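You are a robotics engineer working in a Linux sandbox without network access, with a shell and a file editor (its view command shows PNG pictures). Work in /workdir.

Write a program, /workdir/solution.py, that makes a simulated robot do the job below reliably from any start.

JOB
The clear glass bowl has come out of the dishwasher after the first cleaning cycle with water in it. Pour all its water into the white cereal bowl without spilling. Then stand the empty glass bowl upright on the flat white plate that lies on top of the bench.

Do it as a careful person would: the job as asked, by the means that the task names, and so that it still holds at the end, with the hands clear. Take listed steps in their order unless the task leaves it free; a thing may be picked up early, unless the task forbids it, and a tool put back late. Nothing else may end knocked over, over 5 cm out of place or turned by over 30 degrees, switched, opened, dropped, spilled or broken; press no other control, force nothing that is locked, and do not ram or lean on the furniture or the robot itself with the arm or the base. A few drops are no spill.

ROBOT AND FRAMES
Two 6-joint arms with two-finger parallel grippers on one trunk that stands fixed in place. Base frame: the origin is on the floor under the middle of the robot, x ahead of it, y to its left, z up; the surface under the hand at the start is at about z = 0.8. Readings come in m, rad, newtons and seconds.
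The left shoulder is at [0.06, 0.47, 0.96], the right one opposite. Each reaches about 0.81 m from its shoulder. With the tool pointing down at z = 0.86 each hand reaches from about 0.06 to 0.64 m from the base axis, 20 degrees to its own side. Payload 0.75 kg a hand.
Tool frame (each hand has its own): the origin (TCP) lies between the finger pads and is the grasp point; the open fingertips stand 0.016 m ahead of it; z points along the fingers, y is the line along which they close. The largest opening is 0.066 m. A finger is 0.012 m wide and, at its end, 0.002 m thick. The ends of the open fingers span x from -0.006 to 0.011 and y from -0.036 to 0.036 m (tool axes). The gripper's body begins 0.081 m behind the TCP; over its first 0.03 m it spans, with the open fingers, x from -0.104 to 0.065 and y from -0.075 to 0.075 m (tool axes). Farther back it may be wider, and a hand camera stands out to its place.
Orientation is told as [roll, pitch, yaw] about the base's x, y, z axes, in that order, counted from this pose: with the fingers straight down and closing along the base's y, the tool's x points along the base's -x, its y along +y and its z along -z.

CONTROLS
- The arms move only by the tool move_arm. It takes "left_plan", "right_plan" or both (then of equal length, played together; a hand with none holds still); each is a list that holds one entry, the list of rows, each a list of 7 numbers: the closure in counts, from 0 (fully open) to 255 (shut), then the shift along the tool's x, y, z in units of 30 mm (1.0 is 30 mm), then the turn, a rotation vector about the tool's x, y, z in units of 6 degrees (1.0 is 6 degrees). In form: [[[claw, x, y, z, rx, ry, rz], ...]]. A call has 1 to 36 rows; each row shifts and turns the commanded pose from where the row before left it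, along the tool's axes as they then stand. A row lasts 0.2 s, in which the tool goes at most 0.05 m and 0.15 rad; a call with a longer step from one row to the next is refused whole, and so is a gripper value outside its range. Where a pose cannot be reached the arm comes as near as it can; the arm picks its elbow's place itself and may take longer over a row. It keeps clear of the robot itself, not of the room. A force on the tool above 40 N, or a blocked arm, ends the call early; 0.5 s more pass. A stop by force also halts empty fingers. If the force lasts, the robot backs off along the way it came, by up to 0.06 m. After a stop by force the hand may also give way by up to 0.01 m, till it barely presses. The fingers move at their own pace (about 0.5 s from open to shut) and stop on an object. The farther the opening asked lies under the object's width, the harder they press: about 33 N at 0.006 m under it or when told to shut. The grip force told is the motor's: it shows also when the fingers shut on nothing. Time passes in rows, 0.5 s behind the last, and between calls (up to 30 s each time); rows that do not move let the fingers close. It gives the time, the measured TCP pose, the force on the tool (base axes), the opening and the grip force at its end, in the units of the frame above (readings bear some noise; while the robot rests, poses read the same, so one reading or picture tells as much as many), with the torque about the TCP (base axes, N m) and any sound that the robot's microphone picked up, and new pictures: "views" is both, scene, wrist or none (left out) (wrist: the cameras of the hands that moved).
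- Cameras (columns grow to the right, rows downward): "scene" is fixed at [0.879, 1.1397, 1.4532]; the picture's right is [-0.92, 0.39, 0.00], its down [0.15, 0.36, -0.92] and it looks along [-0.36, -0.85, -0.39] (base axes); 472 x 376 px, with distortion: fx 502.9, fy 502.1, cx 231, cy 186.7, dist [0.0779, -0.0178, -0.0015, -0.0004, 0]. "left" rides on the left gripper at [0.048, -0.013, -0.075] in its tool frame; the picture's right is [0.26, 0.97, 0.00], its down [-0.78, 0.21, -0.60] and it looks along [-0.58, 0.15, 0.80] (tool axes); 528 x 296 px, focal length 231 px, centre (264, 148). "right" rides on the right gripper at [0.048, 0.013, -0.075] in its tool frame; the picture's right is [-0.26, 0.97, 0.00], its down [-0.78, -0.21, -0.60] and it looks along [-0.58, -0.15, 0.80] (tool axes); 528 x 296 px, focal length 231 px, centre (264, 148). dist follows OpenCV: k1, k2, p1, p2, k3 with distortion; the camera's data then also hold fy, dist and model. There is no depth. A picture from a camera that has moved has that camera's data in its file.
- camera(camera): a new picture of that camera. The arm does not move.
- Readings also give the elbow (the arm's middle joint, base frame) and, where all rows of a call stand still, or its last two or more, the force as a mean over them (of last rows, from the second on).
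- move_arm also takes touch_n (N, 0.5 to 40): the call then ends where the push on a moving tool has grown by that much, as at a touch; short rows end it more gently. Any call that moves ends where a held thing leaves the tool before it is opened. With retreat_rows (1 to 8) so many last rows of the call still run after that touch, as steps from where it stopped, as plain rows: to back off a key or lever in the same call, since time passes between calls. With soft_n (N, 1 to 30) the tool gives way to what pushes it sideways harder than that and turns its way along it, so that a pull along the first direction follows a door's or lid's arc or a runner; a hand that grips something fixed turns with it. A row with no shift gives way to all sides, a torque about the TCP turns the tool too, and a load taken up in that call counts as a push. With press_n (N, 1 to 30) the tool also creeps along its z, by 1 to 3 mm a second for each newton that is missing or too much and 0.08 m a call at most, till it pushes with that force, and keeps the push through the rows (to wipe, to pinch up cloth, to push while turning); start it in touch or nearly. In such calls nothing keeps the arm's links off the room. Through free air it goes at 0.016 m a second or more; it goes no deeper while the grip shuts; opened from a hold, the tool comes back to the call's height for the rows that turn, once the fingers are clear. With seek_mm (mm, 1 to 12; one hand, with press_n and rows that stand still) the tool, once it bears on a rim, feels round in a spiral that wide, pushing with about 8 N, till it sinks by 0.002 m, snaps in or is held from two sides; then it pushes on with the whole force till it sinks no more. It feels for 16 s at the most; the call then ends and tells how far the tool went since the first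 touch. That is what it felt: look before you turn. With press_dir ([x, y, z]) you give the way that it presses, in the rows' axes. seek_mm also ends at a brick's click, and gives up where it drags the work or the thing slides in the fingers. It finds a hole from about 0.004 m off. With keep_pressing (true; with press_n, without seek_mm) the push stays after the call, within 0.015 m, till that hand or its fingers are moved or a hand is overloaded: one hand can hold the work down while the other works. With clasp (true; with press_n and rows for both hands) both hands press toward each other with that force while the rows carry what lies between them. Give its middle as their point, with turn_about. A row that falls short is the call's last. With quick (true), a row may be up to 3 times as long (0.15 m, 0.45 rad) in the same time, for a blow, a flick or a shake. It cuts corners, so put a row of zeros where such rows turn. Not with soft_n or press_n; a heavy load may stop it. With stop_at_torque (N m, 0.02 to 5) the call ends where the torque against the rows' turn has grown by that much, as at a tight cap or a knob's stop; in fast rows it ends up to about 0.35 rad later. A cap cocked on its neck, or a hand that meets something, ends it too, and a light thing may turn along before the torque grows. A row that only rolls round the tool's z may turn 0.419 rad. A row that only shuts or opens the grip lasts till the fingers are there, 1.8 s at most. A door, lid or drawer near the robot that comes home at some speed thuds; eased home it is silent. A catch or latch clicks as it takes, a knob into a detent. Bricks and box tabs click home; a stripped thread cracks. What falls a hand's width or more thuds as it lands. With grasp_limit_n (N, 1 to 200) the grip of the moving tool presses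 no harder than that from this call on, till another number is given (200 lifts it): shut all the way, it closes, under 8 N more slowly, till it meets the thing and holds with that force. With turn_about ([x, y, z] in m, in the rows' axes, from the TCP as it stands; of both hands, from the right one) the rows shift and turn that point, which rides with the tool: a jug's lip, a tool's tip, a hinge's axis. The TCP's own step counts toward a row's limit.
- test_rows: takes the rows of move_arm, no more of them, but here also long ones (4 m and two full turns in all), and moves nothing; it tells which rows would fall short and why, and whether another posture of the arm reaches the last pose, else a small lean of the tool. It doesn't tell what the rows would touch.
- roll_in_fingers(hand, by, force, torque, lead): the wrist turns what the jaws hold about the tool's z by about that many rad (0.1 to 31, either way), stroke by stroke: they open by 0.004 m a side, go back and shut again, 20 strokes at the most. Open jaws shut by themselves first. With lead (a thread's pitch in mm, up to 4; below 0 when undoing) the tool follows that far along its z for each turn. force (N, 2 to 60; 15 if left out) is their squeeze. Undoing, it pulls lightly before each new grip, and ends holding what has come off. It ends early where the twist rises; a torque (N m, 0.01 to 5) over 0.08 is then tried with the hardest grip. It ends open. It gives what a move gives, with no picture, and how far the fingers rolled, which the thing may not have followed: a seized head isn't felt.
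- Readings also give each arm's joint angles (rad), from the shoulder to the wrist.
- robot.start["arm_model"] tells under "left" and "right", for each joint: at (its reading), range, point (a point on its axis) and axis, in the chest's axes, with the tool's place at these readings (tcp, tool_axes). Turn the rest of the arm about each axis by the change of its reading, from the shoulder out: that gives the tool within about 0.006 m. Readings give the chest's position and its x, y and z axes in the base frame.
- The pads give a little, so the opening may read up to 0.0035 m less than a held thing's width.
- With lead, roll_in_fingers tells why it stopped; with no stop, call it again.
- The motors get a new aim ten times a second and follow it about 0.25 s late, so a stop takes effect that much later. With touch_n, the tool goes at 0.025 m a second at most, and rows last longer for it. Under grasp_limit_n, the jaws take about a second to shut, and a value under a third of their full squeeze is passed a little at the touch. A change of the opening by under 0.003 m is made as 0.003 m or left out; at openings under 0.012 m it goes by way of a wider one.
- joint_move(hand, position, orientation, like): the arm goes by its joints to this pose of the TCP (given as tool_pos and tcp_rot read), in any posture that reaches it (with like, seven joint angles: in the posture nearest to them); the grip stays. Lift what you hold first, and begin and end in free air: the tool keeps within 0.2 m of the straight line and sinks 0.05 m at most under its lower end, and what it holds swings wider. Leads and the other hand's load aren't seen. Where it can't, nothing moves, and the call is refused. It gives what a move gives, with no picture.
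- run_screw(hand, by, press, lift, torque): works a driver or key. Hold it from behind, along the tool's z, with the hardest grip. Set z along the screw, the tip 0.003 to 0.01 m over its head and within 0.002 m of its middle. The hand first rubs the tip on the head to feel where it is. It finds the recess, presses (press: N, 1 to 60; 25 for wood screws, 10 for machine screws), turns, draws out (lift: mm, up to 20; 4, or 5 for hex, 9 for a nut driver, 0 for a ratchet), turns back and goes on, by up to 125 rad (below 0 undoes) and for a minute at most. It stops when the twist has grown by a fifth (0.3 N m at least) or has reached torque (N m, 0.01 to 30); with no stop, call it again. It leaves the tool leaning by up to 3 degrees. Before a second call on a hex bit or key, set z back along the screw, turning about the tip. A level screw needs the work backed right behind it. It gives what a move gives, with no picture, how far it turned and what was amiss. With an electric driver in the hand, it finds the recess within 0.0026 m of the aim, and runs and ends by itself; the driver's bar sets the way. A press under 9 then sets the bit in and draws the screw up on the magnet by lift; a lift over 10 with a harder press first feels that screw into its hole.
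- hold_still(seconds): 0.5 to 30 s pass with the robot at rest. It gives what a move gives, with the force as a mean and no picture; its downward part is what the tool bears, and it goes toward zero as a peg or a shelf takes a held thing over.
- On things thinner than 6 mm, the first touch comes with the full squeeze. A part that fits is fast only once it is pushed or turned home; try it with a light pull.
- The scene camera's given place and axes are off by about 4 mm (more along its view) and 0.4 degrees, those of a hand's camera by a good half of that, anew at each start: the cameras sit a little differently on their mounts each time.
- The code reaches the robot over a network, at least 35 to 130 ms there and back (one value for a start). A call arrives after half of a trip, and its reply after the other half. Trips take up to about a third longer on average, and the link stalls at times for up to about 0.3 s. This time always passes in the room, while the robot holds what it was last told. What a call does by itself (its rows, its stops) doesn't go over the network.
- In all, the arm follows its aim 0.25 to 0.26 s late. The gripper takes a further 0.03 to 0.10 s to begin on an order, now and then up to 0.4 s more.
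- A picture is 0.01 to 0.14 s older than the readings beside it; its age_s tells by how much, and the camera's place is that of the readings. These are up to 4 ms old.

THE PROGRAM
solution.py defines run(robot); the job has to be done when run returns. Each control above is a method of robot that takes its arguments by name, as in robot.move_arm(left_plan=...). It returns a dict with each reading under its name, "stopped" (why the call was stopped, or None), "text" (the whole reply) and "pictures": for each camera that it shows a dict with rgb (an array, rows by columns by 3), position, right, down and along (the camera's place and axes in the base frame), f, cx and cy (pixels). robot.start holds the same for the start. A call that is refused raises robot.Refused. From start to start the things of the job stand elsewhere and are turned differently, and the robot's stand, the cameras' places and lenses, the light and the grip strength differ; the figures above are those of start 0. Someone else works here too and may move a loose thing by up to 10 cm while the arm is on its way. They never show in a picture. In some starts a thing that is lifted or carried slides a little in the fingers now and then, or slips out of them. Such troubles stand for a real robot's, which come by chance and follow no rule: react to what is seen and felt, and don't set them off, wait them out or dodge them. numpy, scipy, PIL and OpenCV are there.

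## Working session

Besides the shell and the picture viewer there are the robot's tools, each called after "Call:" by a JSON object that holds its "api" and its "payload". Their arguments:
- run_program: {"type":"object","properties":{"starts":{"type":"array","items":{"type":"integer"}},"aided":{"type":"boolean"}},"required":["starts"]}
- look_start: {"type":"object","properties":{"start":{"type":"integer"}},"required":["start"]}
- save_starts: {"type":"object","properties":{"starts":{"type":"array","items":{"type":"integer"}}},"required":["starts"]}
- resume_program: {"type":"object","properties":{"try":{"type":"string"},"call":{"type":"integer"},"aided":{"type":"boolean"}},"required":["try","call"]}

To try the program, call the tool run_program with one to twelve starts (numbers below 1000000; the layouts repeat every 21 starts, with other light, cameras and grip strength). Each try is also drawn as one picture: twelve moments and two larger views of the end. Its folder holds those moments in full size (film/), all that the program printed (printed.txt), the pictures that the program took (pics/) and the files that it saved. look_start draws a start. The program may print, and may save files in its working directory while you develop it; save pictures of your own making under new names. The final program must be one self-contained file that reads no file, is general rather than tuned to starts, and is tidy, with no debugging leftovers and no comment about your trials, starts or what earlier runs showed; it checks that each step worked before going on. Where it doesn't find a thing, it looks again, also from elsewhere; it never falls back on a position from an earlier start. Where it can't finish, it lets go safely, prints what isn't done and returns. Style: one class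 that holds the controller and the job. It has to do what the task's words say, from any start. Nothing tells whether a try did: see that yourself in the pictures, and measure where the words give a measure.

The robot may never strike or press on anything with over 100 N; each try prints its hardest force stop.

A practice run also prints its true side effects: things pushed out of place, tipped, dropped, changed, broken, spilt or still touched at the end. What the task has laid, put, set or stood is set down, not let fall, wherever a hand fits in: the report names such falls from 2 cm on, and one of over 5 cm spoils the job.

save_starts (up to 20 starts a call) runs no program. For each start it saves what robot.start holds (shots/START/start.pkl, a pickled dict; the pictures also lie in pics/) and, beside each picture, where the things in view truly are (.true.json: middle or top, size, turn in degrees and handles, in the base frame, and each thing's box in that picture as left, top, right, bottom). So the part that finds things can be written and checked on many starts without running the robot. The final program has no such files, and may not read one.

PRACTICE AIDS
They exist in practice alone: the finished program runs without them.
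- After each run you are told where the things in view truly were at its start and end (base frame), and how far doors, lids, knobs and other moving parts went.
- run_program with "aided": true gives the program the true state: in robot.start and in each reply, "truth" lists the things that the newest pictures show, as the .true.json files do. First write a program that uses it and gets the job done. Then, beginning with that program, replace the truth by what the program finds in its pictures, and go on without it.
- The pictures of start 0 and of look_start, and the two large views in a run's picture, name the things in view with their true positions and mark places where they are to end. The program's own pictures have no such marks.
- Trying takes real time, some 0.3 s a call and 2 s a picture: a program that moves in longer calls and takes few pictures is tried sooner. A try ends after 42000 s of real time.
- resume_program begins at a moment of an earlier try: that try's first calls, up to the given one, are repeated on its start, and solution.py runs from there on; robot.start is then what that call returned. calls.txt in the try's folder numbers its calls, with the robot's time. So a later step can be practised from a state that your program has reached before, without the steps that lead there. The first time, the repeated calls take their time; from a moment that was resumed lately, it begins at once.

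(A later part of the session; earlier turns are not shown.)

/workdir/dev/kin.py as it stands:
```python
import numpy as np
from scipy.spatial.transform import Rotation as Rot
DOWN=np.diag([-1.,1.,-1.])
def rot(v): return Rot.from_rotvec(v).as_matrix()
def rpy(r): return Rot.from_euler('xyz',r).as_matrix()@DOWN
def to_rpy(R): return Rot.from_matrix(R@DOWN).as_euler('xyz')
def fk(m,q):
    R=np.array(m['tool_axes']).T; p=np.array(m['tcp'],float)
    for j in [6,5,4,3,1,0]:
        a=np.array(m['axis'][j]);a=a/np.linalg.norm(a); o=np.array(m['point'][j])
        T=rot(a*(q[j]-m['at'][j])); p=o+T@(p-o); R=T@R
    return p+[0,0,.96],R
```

View /workdir/dev/end.png

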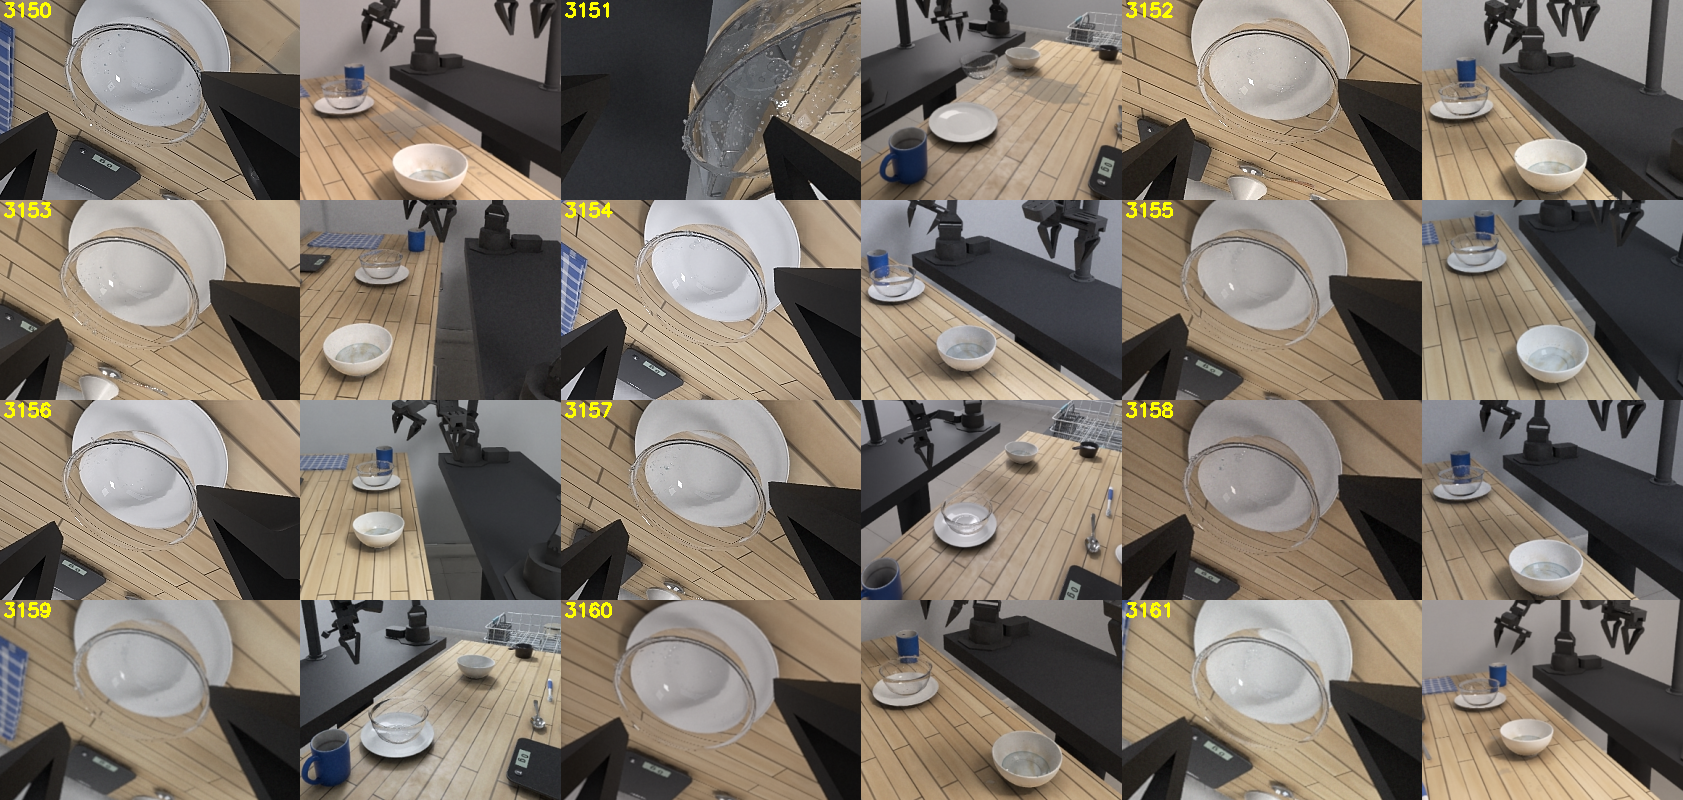

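```bash
cd /workdir && ls runs | tail -30; ls runs/040_start3151; cat runs/040_start3151/calls.txt | cut -c1-220; cat dev/mont.py dev/mkexp.py dev/trace.py dev/recorder.py
```

```text
035_start1061
036_start1061
037_start1061
038_start1061
039_start1065
039_start2111
039_start2112
039_start2113
039_start2114
039_start2115
039_start2116
039_start2117
039_start2118
039_start2119
039_start2120
039_start58
040_start3150
040_start3151
040_start3152
040_start3153
040_start3154
040_start3155
040_start3156
040_start3157
040_start3158
040_start3159
040_start3160
040_start3161
041_start3150
041_start3151
calls.txt
film
film.png
pics
printed.txt
solution.py
1 3.0 s move_arm
2 4.8 s move_arm
3 6.8 s move_arm
4 8.2 s move_arm
5 10.4 s move_arm
6 12.4 s move_arm
7 12.5 s camera
8 15.7 s move_arm
9 15.8 s camera
10 18.8 s move_arm
11 20.4 s move_arm
12 21.3 s move_arm
13 23.4 s move_arm
14 24.1 s move_arm
15 25.9 s move_arm
16 27.5 s move_arm
17 29.1 s move_arm
18 34.4 s move_arm
19 39.7 s move_arm
20 42.1 s move_arm
21 43.3 s move_arm
22 45.5 s move_arm
23 45.5 s camera
24 47.1 s move_arm
25 48.6 s move_arm
26 50.0 s move_arm
27 51.5 s move_arm
28 53.8 s move_arm
29 54.6 s move_arm
30 54.8 s camera
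31 56.5 s move_arm
32 58.0 s move_arm
33 60.1 s move_arm
34 61.1 s move_arm
35 61.3 s camera
36 63.0 s move_arm
37 64.5 s move_arm
38 66.5 s move_arm
39 67.4 s move_arm
40 67.6 s camera
41 69.2 s move_arm
42 71.2 s move_arm
43 72.7 s move_arm
44 78.7 s move_arm
45 81.7 s move_arm
46 84.0 s move_arm
47 85.8 s move_arm
48 89.0 s move_arm
49 90.4 s move_arm
50 92.2 s move_arm
51 94.1 s move_arm
52 97.1 s move_arm
53 99.3 s move_arm
54 101.1 s move_arm
55 104.3 s move_arm
56 105.8 s move_arm
57 107.6 s move_arm
58 107.7 s camera
59 112.6 s move_arm
60 114.5 s move_arm
61 115.3 s move_arm
62 117.2 s move_arm
63 118.4 s move_arm
64 120.6 s move_arm
65 120.7 s camera
66 123.0 s move_arm
67 124.7 s move_arm
68 125.8 s move_arm
69 127.2 s move_arm
70 128.4 s move_arm
71 130.6 s move_arm
72 130.7 s camera
73 132.4 s move_arm
74 134.1 s move_arm
75 134.9 s move_arm
76 136.8 s move_arm
77 138.0 s move_arm
78 140.2 s move_arm
79 140.2 s camera
80 141.8 s move_arm
81 143.4 s move_arm
82 144.3 s move_arm
83 146.0 s move_arm
84 147.2 s move_arm
85 149.4 s move_arm
86 149.4 s camera
87 151.8 s move_arm
88 153.5 s move_arm
89 154.3 s move_arm
90 156.0 s move_arm
91 157.2 s move_arm
92 159.4 s move_arm
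93 159.4 s camera
94 161.4 s move_arm
95 163.0 s move_arm
96 164.1 s move_arm
97 165.9 s move_arm
98 167.1 s move_arm
99 169.3 s move_arm
100 169.4 s camera
101 171.3 s move_arm
102 172.9 s move_arm
103 173.8 s move_arm
104 175.5 s move_arm
105 176.6 s move_arm
106 178.8 s move_arm
107 178.9 s camera
108 181.0 s move_arm
109 182.7 s move_arm
110 183.6 s move_arm
111 185.2 s move_arm
112 186.4 s move_arm
113 188.6 s move_arm
114 188.7 s camera
115 190.8 s move_arm
116 192.5 s move_arm
117 193.6 s move_arm
118 195.2 s move_arm
119 196.4 s move_arm
120 198.6 s move_arm
121 198.7 s camera
122 201.2 s move_arm
123 202.9 s move_arm
124 203.8 s move_arm
125 205.4 s move_arm
126 206.6 s move_arm
127 208.8 s move_arm
128 208.8 s camera
129 210.4 s move_arm
130 212.2 s move_arm
131 213.1 s move_arm
132 214.5 s move_arm
133 215.7 s move_arm
134 217.9 s move_arm
135 217.9 s camera
136 220.9 s move_arm
137 222.6 s move_arm
138 223.7 s move_arm
139 225.3 s move_arm
140 226.5 s move_arm
141 228.7 s move_arm
142 233.3 s move_arm
import cv2,glob,numpy as np,os,sys
def mont(files,out,cols=5,w=330):
    ims=[]
    for f in files:
        im=cv2.imread(f); h=int(w*296/528); im=cv2.resize(im,(w,h),interpolation=cv2.INTER_AREA)
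        cv2.putText(im,os.path.basename(f)[:-4],(3,14),0,0.5,(0,255,255),1); ims.append(im)
    while len(ims)%cols: ims.append(np.zeros_like(ims[0]))
    cv2.imwrite(out,np.vstack([np.hstack(ims[i:i+cols]) for i in range(0,len(ims),cols)]))
if __name__=='__main__':
    d,a,b=sys.argv[1],int(sys.argv[2]),int(sys.argv[3])
    fs=sorted(glob.glob(f'/workdir/runs/{d}/pics/*.png'))
    fs=[f for f in fs if a<=int(os.path.basename(f)[:3])<=b and ('scene' not in f or len(sys.argv)>5)]
    mont(fs,'/workdir/dev/'+sys.argv[4])
import pickle,sys,numpy as np
sys.path.insert(0,'/workdir/dev'); import main as M
from scipy.spatial.transform import Rotation
L=pickle.load(open('/workdir/runs/033_start1061/log.pkl','rb')); s=L[0][2]
p=np.array(s['left_tool_pos']); r=Rotation.from_euler('xyz',s['left_tcp_rot']).as_matrix()@M.TOOL_DOWN
for n,k,o in L[1:16]:
    for row in k.get('left_plan',[[]])[0]:
        p=p+r@np.array(row[1:4])*0.03; r=r@Rotation.from_rotvec(np.radians(np.array(row[4:])*6)).as_matrix()
s=dict(s,aim=(p,r)); s['pictures']={k:{a:b for a,b in v.items() if a!='rgb'} for k,v in s['pictures'].items()}
open('/workdir/solution.py','w').write(open('/workdir/dev/main.py').read()+'\nFIRST=%r\nSTEP=%s\n'%(pickle.dumps(s),sys.argv[1])+open('/workdir/dev/'+sys.argv[2]).read())
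print(p)

_NAMES={'glass':'glass bowl','cereal':'used cereal bowl','plate':'side plate'}
def run(robot):
    R=_Recorder(robot); say=R.say
    def true(n):
        t=R.truth.get(_NAMES[n]); return None if t is None else np.array(t['centre'][:2])
    def err(n,p):
        t=true(n); return '' if t is None else ((p-t)*1000).round()
    def inhand(j,h):
        t=R.truth.get('glass bowl'); p,A=j.pose(h)
        if t is None: return ''
        return 'ctr',t['centre'],'tilt',t.get('tilt'),'tool',(A.T@(np.array(t['centre'])-p)*1000).round()
    class J(Job):
        def fit(s,view,name,spot,span,*a):
            r=Job.fit(s,view,name,spot,span,*a)
            say('    fit',len(R.log)-1,'scene' if view['pivot'] is None else 'wrist',name,span,r[0],round(float(r[1]),2),'move',((r[0]-spot)*1000).round(),'err',err(name,r[0])); return r
        def is_firm(s,hand,*a):
            r=Job.is_firm(s,hand,*a)
            say('    firm',len(R.log)-1,hand,r,'slide',round(s.slide*1000),getattr(s,'_dbg',''),'w',s.state[hand+'_gripper_width'],s.state[hand+'_grasp_force'],'droop',((s.pose(hand)[0]-s.aim[hand][0])*1000).round(),*inhand(s,hand)); return r
        def follow(s,hand,*a,**k):
            r=Job.follow(s,hand,*a,**k)
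            if not r: say('  FOLLOW FAILED',len(R.log)-1,hand,s.state['stopped'],s.state[hand+'_ft_force'])
            return r
    def wrap(n):
        f=getattr(J,n)
        def g(s,*a,**k):
            b=[x for x in a if not isinstance(x,dict)]
            say('>',n,*[np.round(x,3) if not isinstance(x,(str,set,list)) else x for x in b],'t',s.state['time_s'])
            r=f(s,*a,**k)
            say('<',n,'' if isinstance(r,(dict,list)) or r is None else (round(r[0]),np.degrees(r[1]).round()) if n=='plan_pour' else r,*([(k,v,err(k,v)) for k,v in s.at.items()] if n in('survey','measure') else []))
            return r
        setattr(J,n,g)
    for n in 'survey measure has_moved has_water take carry pour set_down put_aside free_spot plan_pour'.split(): wrap(n)
    try:
        j=J(R); j.run(); say('END t',j.state['time_s'],'calls',len(R.log))
    except Exception:
        say(_traceback.format_exc()); raise
    finally: R.dump()


import pickle as _pickle, builtins as _builtins, time as _time, traceback as _traceback
np.set_printoptions(precision=3, suppress=True, linewidth=160)
class _Recorder:
    def __init__(self, robot):
        self._robot = robot; self.start = robot.start; self.Refused = robot.Refused
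        self.log = [('start', {}, robot.start)]; self.tag = ''; self.truth = {}
        self.out = open('out.txt', 'w'); self._update(robot.start)
    def _update(self, o):
        for t in o.get('truth') or []: self.truth[t['name']] = t
    def say(self, *a): self.out.write(' '.join(str(x) for x in a) + '\n'); self.out.flush()
    def __getattr__(self, name):
        def call(**k):
            import sys
            f = sys._getframe(1); names = []
            while f and len(names) < 4: names.append(f.f_code.co_name); f = f.f_back
            o = getattr(self._robot, name)(**k); self._update(o)
            self.log.append((name + ':' + (self.tag or '<'.join(names)), k, o))
            extra = [l for l in o.get('text', '').split('\n') if not l.startswith(('left_', 'right_', 'chest', 'time_s', 'left joints', 'right joints', 'taken', 'stops so far'))]
            if extra: self.say('  NOTE', len(self.log) - 1, self.log[-1][0], extra)
            return o
        return call
    def dump(self): _pickle.dump(self.log, open('log.pkl', 'wb'))
```

```bash
cd /workdir && ls runs/040_start3150/pics | head -40; python3 dev/mont.py 040_start3150 11 24 m0.png all; python3 dev/mont.py 040_start3151 11 24 m1.png all; head -30 runs/040_start3150/calls.txt
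```

```text
000_left.json
000_left.png
000_right.json
000_right.png
000_scene.json
000_scene.png
002_right.json
002_right.png
003_right.json
003_right.png
006_left.json
006_left.png
007_left.json
007_left.png
008_scene.json
008_scene.png
009_left.json
009_left.png
010_scene.json
010_scene.png
011_left.json
011_left.png
012_left.json
012_left.png
013_left.json
013_left.png
018_left.json
018_left.png
020_left.json
020_left.png
020_scene.json
020_scene.png
021_left.json
021_left.png
021_scene.json
021_scene.png
022_left.json
022_left.png
026_scene.json
026_scene.png
1 1.6 s move_arm
2 2.9 s move_arm
3 5.0 s move_arm
4 6.4 s move_arm
5 8.6 s move_arm
6 10.6 s move_arm
7 10.7 s camera
8 13.9 s move_arm
9 14.0 s camera
10 17.2 s move_arm
11 18.9 s move_arm
12 19.7 s move_arm
13 21.8 s move_arm
14 22.6 s move_arm
15 23.9 s move_arm
16 25.5 s move_arm
17 27.1 s move_arm
18 29.7 s move_arm
19 32.0 s move_arm
20 33.2 s move_arm
21 35.4 s move_arm
22 35.4 s camera
23 37.0 s move_arm
24 38.7 s move_arm
25 39.6 s move_arm
26 41.6 s move_arm
27 42.4 s move_arm
28 43.6 s move_arm
29 45.2 s move_arm
30 46.8 s move_arm
```

View /workdir/dev/m0.png

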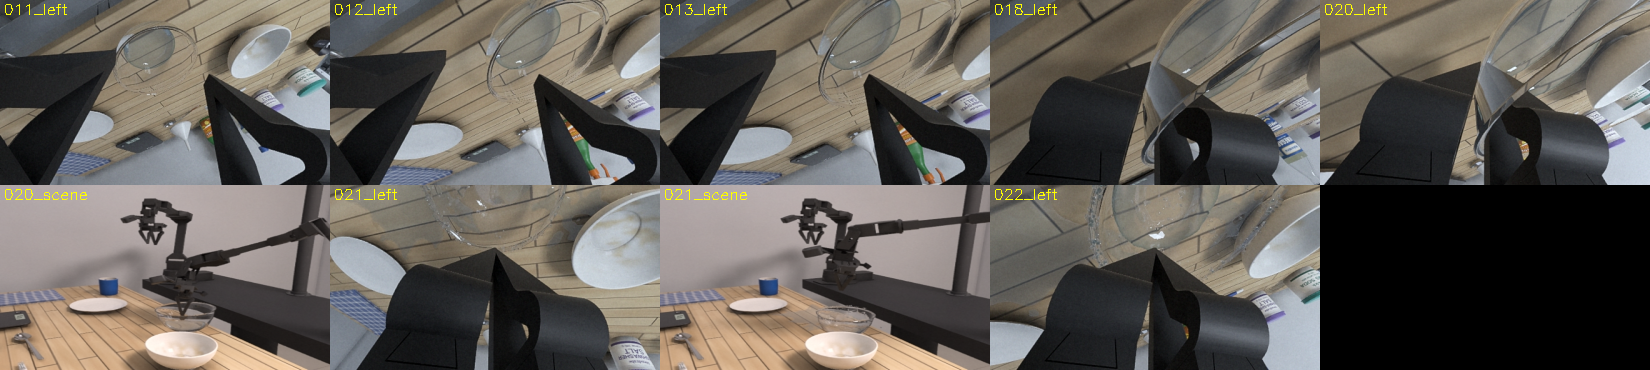

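View /workdir/dev/m1.png

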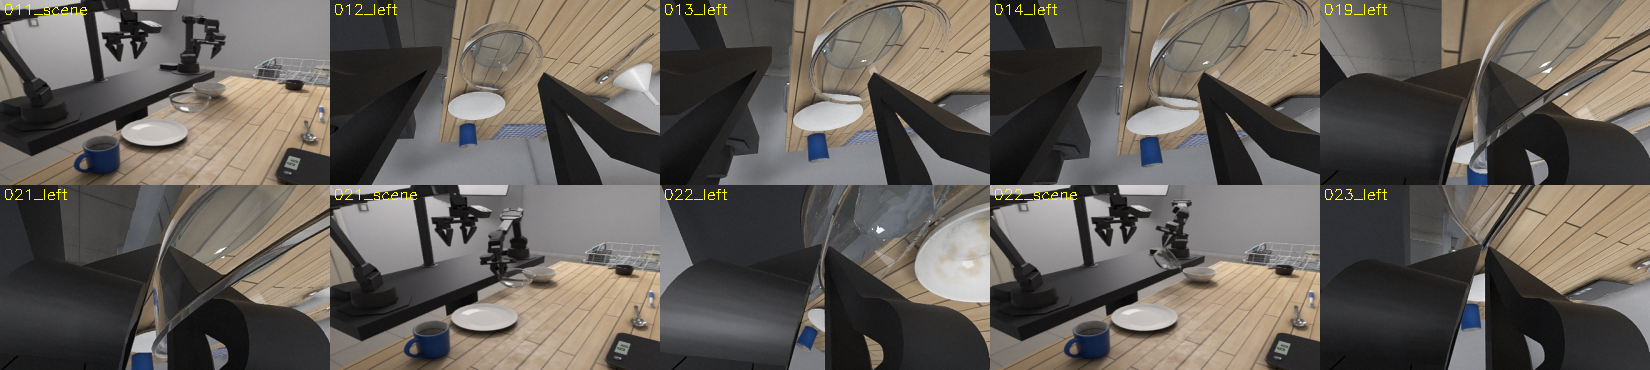

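```bash
cd /workdir && cat dev/slips.py; cat dev/firmdata.py; cat dev/logs.py; cat dev/show.sh; ls runs | awk -F_ '{print $1}' | uniq -c | tail -18
```

```text
import sys,glob,pickle,numpy as np
from kin import *
for f in sorted(glob.glob(f'../runs/{sys.argv[1]}_*/log.pkl')):
    L=pickle.load(open(f,'rb')); print(f.split('/')[2]); line=''
    for n,k,o in L:
        tag=n.split(':')[-1]
        h='left' if 'left_plan' in k else 'right'
        t=[t for t in o.get('truth',[]) if t['name']=='glass bowl']
        if not t or tag not in('shut','lift','lower'): continue
        t=t[0]; R=rpy(o[h+'_tcp_rot']); v=R.T@(np.array(t['centre'])-o[h+'_tool_pos'])*1000
        if tag=='shut':
            if line: print(line)
            line=f"  F{o[h+'_grasp_force']:.0f} x{v[0]:.0f} y{v[1]:.0f}: "
        line+=f"{v[2]:.0f}/{t['tilt']}°/{o[h+'_gripper_width']*1000:.1f} "
    print(line)
"""Collects every is_firm picture of the traced runs, with the true place of the bowl in the tool frame."""
import logs,glob,os,re,pickle,numpy as np,main as M
from scipy.spatial.transform import Rotation
out=[]
for d in sorted(glob.glob('/workdir/runs/0[1234]*')):
    if not (os.path.exists(d+'/log.pkl') and os.path.exists(d+'/out.txt')): continue
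    lines=[l.split() for l in open(d+'/out.txt') if l.startswith('    firm')]
    if not lines: continue
    L=logs.load(d)
    for l in lines:
        i,h=int(l[1]),l[2]; tag,k,o,tr=L[i]
        if h not in o.get('pictures',{}): continue
        now={t['name']:t for t in o.get('truth') or []}
        j=i
        while h+'_tool_pos' not in L[j][2]: j-=1
        st=L[j][2]
        p=np.array(st[h+'_tool_pos']); A=Rotation.from_euler('xyz',st[h+'_tcp_rot']).as_matrix()@M.TOOL_DOWN
        t=now.get('glass bowl')
        out.append(dict(run=os.path.basename(d),i=i,hand=h,pic=o['pictures'][h],tcp=p,axes=A,truth=t,w=st[h+'_gripper_width'],verdict=l[3],tag=tag,
                        rel=None if t is None else A.T@(np.array(t['centre'])-p)))
pickle.dump(out,open('firm.pkl','wb'))
print(len(out),sum(o['truth'] is not None for o in out)); print(out[-1]['truth'])
import collections; print(collections.Counter((o['run'][:3],o['verdict']) for o in out))
import pickle, glob, numpy as np
NAMES={'glass':'glass bowl','cereal':'used cereal bowl','plate':'side plate'}
def runs(pat='00[78]_start*'): return sorted(glob.glob('/workdir/runs/'+pat),key=lambda p:int(p.split('start')[-1]))
def load(d):
    log=pickle.load(open(d+'/log.pkl','rb')); tr={}; out=[]
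    for name,k,o in log:
        for t in o.get('truth') or []: tr[t['name']]=t
        out.append((name.split(':')[-1],k,o,dict(tr)))
    return out
#!/bin/sh
grep -E '^(> |< |    fit|    firm|  FOLLOW|  NOTE|END|Trace|  File|[A-Za-z]*Error)' /workdir/runs/$1/out.txt | sed 's/np.float64//g; s/array//g; s/  */ /g; s/\[ /[/g' | grep -v "^< survey \[{\|^> plan_pour\|^> free_spot\|^> has_\|^< set_down\|^< carry True\|has_moved False" | cut -c1-${2:-170} | head -${3:-200}
      6 024
     12 025
      1 026
      1 027
     12 028
     12 029
      6 030
     11 031
     12 032
      2 033
      1 034
      1 035
      1 036
      1 037
      1 038
     12 039
     12 040
      2 041
```

```bash
cd /workdir && cat runs/039_start2112/out.txt | cut -c1-230 | head -90
```

```text
> survey plate cereal glass t 0.0
    fit 7 scene plate 0.05 [ 0.466 -0.321] 0.94 move [-14. -26.] err [-12. -33.]
    fit 7 scene cereal 0.05 [0.389 0.124] 0.86 move [-16. -11.] err [-12. -19.]
< survey  ('plate', array([ 0.48 , -0.295]), array([ 2., -7.])) ('cereal', array([0.405, 0.135]), array([ 4., -8.])) ('glass', array([ 0.325, -0.04 ]), array([-17.,  10.]))
> plan_pour left t 11.9
< plan_pour (54, array([ 6., 36., 60.]))
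> plan_pour right t 11.9
< plan_pour (-113, array([-10., -40., -15.]))
> measure left cereal t 11.9
    fit 8 wrist cereal 0.12 [0.402 0.138] 0.98 move [-3.  3.] err [ 1. -5.]
    fit 9 scene cereal 0.04 [0.387 0.124] 0.87 move [-14. -14.] err [-14. -19.]
< measure  ('plate', array([ 0.48 , -0.295]), array([ 2., -7.])) ('cereal', array([0.397, 0.136]), array([-4., -7.])) ('glass', array([ 0.325, -0.04 ]), array([-17.,  10.]))
> has_moved cereal t 15.6
    fit 9 scene cereal 0.11 [0.388 0.124] 0.87 move [ 0. -0.] err [-13. -19.]
< has_moved False
> plan_pour left t 15.6
< plan_pour (48, array([15., 45., 45.]))
> free_spot {'right', 'left'} [array([ 0.301, -0.032]), array([ 0.48 , -0.295])] t 15.6
< free_spot [ 0.35 -0.1 ]
> take left 0.267 t 15.6
    fit 10 wrist glass 0.12 [ 0.341 -0.044] 0.55 move [16. -4.] err [-1.  6.]
    fit 11 wrist glass 0.016 [ 0.345 -0.047] 0.37 move [ 4. -2.] err [3. 3.]
    fit 11 wrist glass 0.1 [ 0.345 -0.047] 0.37 move [ 5. -2.] err [3. 3.]
    fit 12 wrist glass 0.016 [ 0.342 -0.041] 0.32 move [-3.  5.] err [0. 9.]
    fit 12 wrist glass 0.1 [ 0.34  -0.043] 0.32 move [-5.  3.] err [-2.  7.]
    firm 16 left True slide 4 [3.72 0.01 0.01 0.81] w 0.0053 22.0 droop [ -3.   7. -33.] ctr [0.34, -0.037, 0.852] tilt 2 tool [ 2. 59. 16.]
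< take True
> pour left [0.267 0.79  0.785] t 26.5
> carry left [ 0.301 -0.032] 0.267 t 26.5
< carry True
    firm 17 left True slide 6 [ 5.52 -1.45  0.01  0.8 ] w 0.0053 22.1 droop [  0.   4. -27.] ctr [0.299, -0.03, 0.87] tilt 1 tool [ 2. 59. 15.]
> has_moved cereal t 28.2
    fit 17 scene cereal 0.11 [0.388 0.125] 0.9 move [1. 1.] err [-13. -18.]
< has_moved False
    firm 18 left True slide 2 [ 2.42 -0.4   0.01  0.78] w 0.0053 22.1 droop [ -1.   1. -10.] ctr [0.29, 0.09, 0.97] tilt 30 tool [ 4. 61. 19.]
> has_moved cereal t 32.3
    fit 18 scene cereal 0.11 [0.388 0.125] 0.9 move [1. 1.] err [-13. -18.]
< has_moved False
< pour True
    firm 21 left True slide 6 [ 5.54 -1.8   0.    0.79] w 0.0052 21.7 droop [ 2. -0.  4.] ctr [0.3, -0.034, 0.902] tilt 3 tool [ 1. 59. 15.]
> carry left [ 0.35 -0.1 ] -0.314 t 49.2
< carry True
> set_down left t 51.8
< set_down 
    fit 26 wrist glass 0.12 [ 0.345 -0.092] 0.6 move [-5.  8.] err [-4. 12.]
> has_water t 59.0
< has_water False
> measure right plate t 59.0
    fit 28 wrist plate 0.12 [ 0.481 -0.286] 0.93 move [1. 9.] err [3. 2.]
    fit 29 scene plate 0.04 [ 0.466 -0.321] 0.94 move [-15. -36.] err [-12. -33.]
< measure  ('plate', array([ 0.476, -0.292]), array([-2., -4.])) ('cereal', array([0.397, 0.136]), array([-4., -7.])) ('glass', array([ 0.345, -0.092]), array([-4., 12.]))
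> take right 0.924 t 66.6
    fit 30 wrist glass 0.12 [ 0.344 -0.113] 0.62 move [ -1. -21.] err [-5. -9.]
    fit 31 wrist glass 0.016 [ 0.343 -0.11 ] 0.44 move [-1.  3.] err [-13.  -6.]
    fit 31 wrist glass 0.1 [ 0.344 -0.11 ] 0.44 move [-0.  3.] err [-12.  -6.]
    fit 32 wrist glass 0.016 [ 0.351 -0.109] 0.0 move [7. 1.] err [-98.  -0.]
    fit 32 wrist glass 0.1 [ 0.44  -0.111] 0.25 move [97. -1.] err [-9. -2.]
< take False
> take right 0.904 t 75.0
    fit 33 wrist glass 0.12 [ 0.44 -0.11] 0.32 move [97. -1.] err [-9. -1.]
    fit 34 wrist glass 0.12 [ 0.446 -0.116] 0.36 move [102.  -6.] err [-3. -7.]
> survey glass t 78.3
< survey  ('plate', array([ 0.476, -0.292]), array([-2., -4.])) ('cereal', array([0.397, 0.136]), array([-4., -7.])) ('glass', array([ 0.44, -0.11]), array([-9., -1.]))
    fit 51 wrist glass 0.12 [ 0.446 -0.12 ] 0.56 move [  6. -10.] err [ -3. -11.]
    fit 52 wrist glass 0.016 [ 0.442 -0.116] 0.55 move [-4.  4.] err [-7. -7.]
    fit 52 wrist glass 0.1 [ 0.442 -0.116] 0.54 move [-4.  4.] err [-7. -7.]
    fit 53 wrist glass 0.016 [ 0.442 -0.116] 0.45 move [-1. -1.] err [-7. -7.]
    fit 53 wrist glass 0.1 [ 0.442 -0.116] 0.45 move [-1. -1.] err [-7. -7.]
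    firm 57 right True slide 4 [3.81 2.6  0.01 0.76] w 0.0058 22.2 droop [ -8.  -4. -22.] ctr [0.444, -0.12, 0.856] tilt 5 tool [ 13. -63.  16.]
< take True
> carry right [ 0.476 -0.292] -0.774 t 131.9
< carry True
> has_moved plate t 137.1
    fit 58 scene plate 0.11 [ 0.466 -0.32 ] 0.83 move [0. 1.] err [-12. -32.]
< has_moved False
    firm 58 right True slide 3 [3.41 1.6  0.02 0.78] w 0.0058 21.4 droop [-6.  0. -3.] ctr [0.465, -0.3, 0.891] tilt 3 tool [ 14. -62.  19.]
> set_down right t 137.1
< set_down 
    fit 62 wrist glass 0.12 [ 0.462 -0.292] 0.52 move [-14.   1.] err [-10.   4.]
> has_moved plate t 144.4
    fit 63 scene plate 0.11 [ 0.466 -0.321] 0.8 move [-0.  1.] err [-12. -33.]
< has_moved False
END t 147.5 calls 65
```

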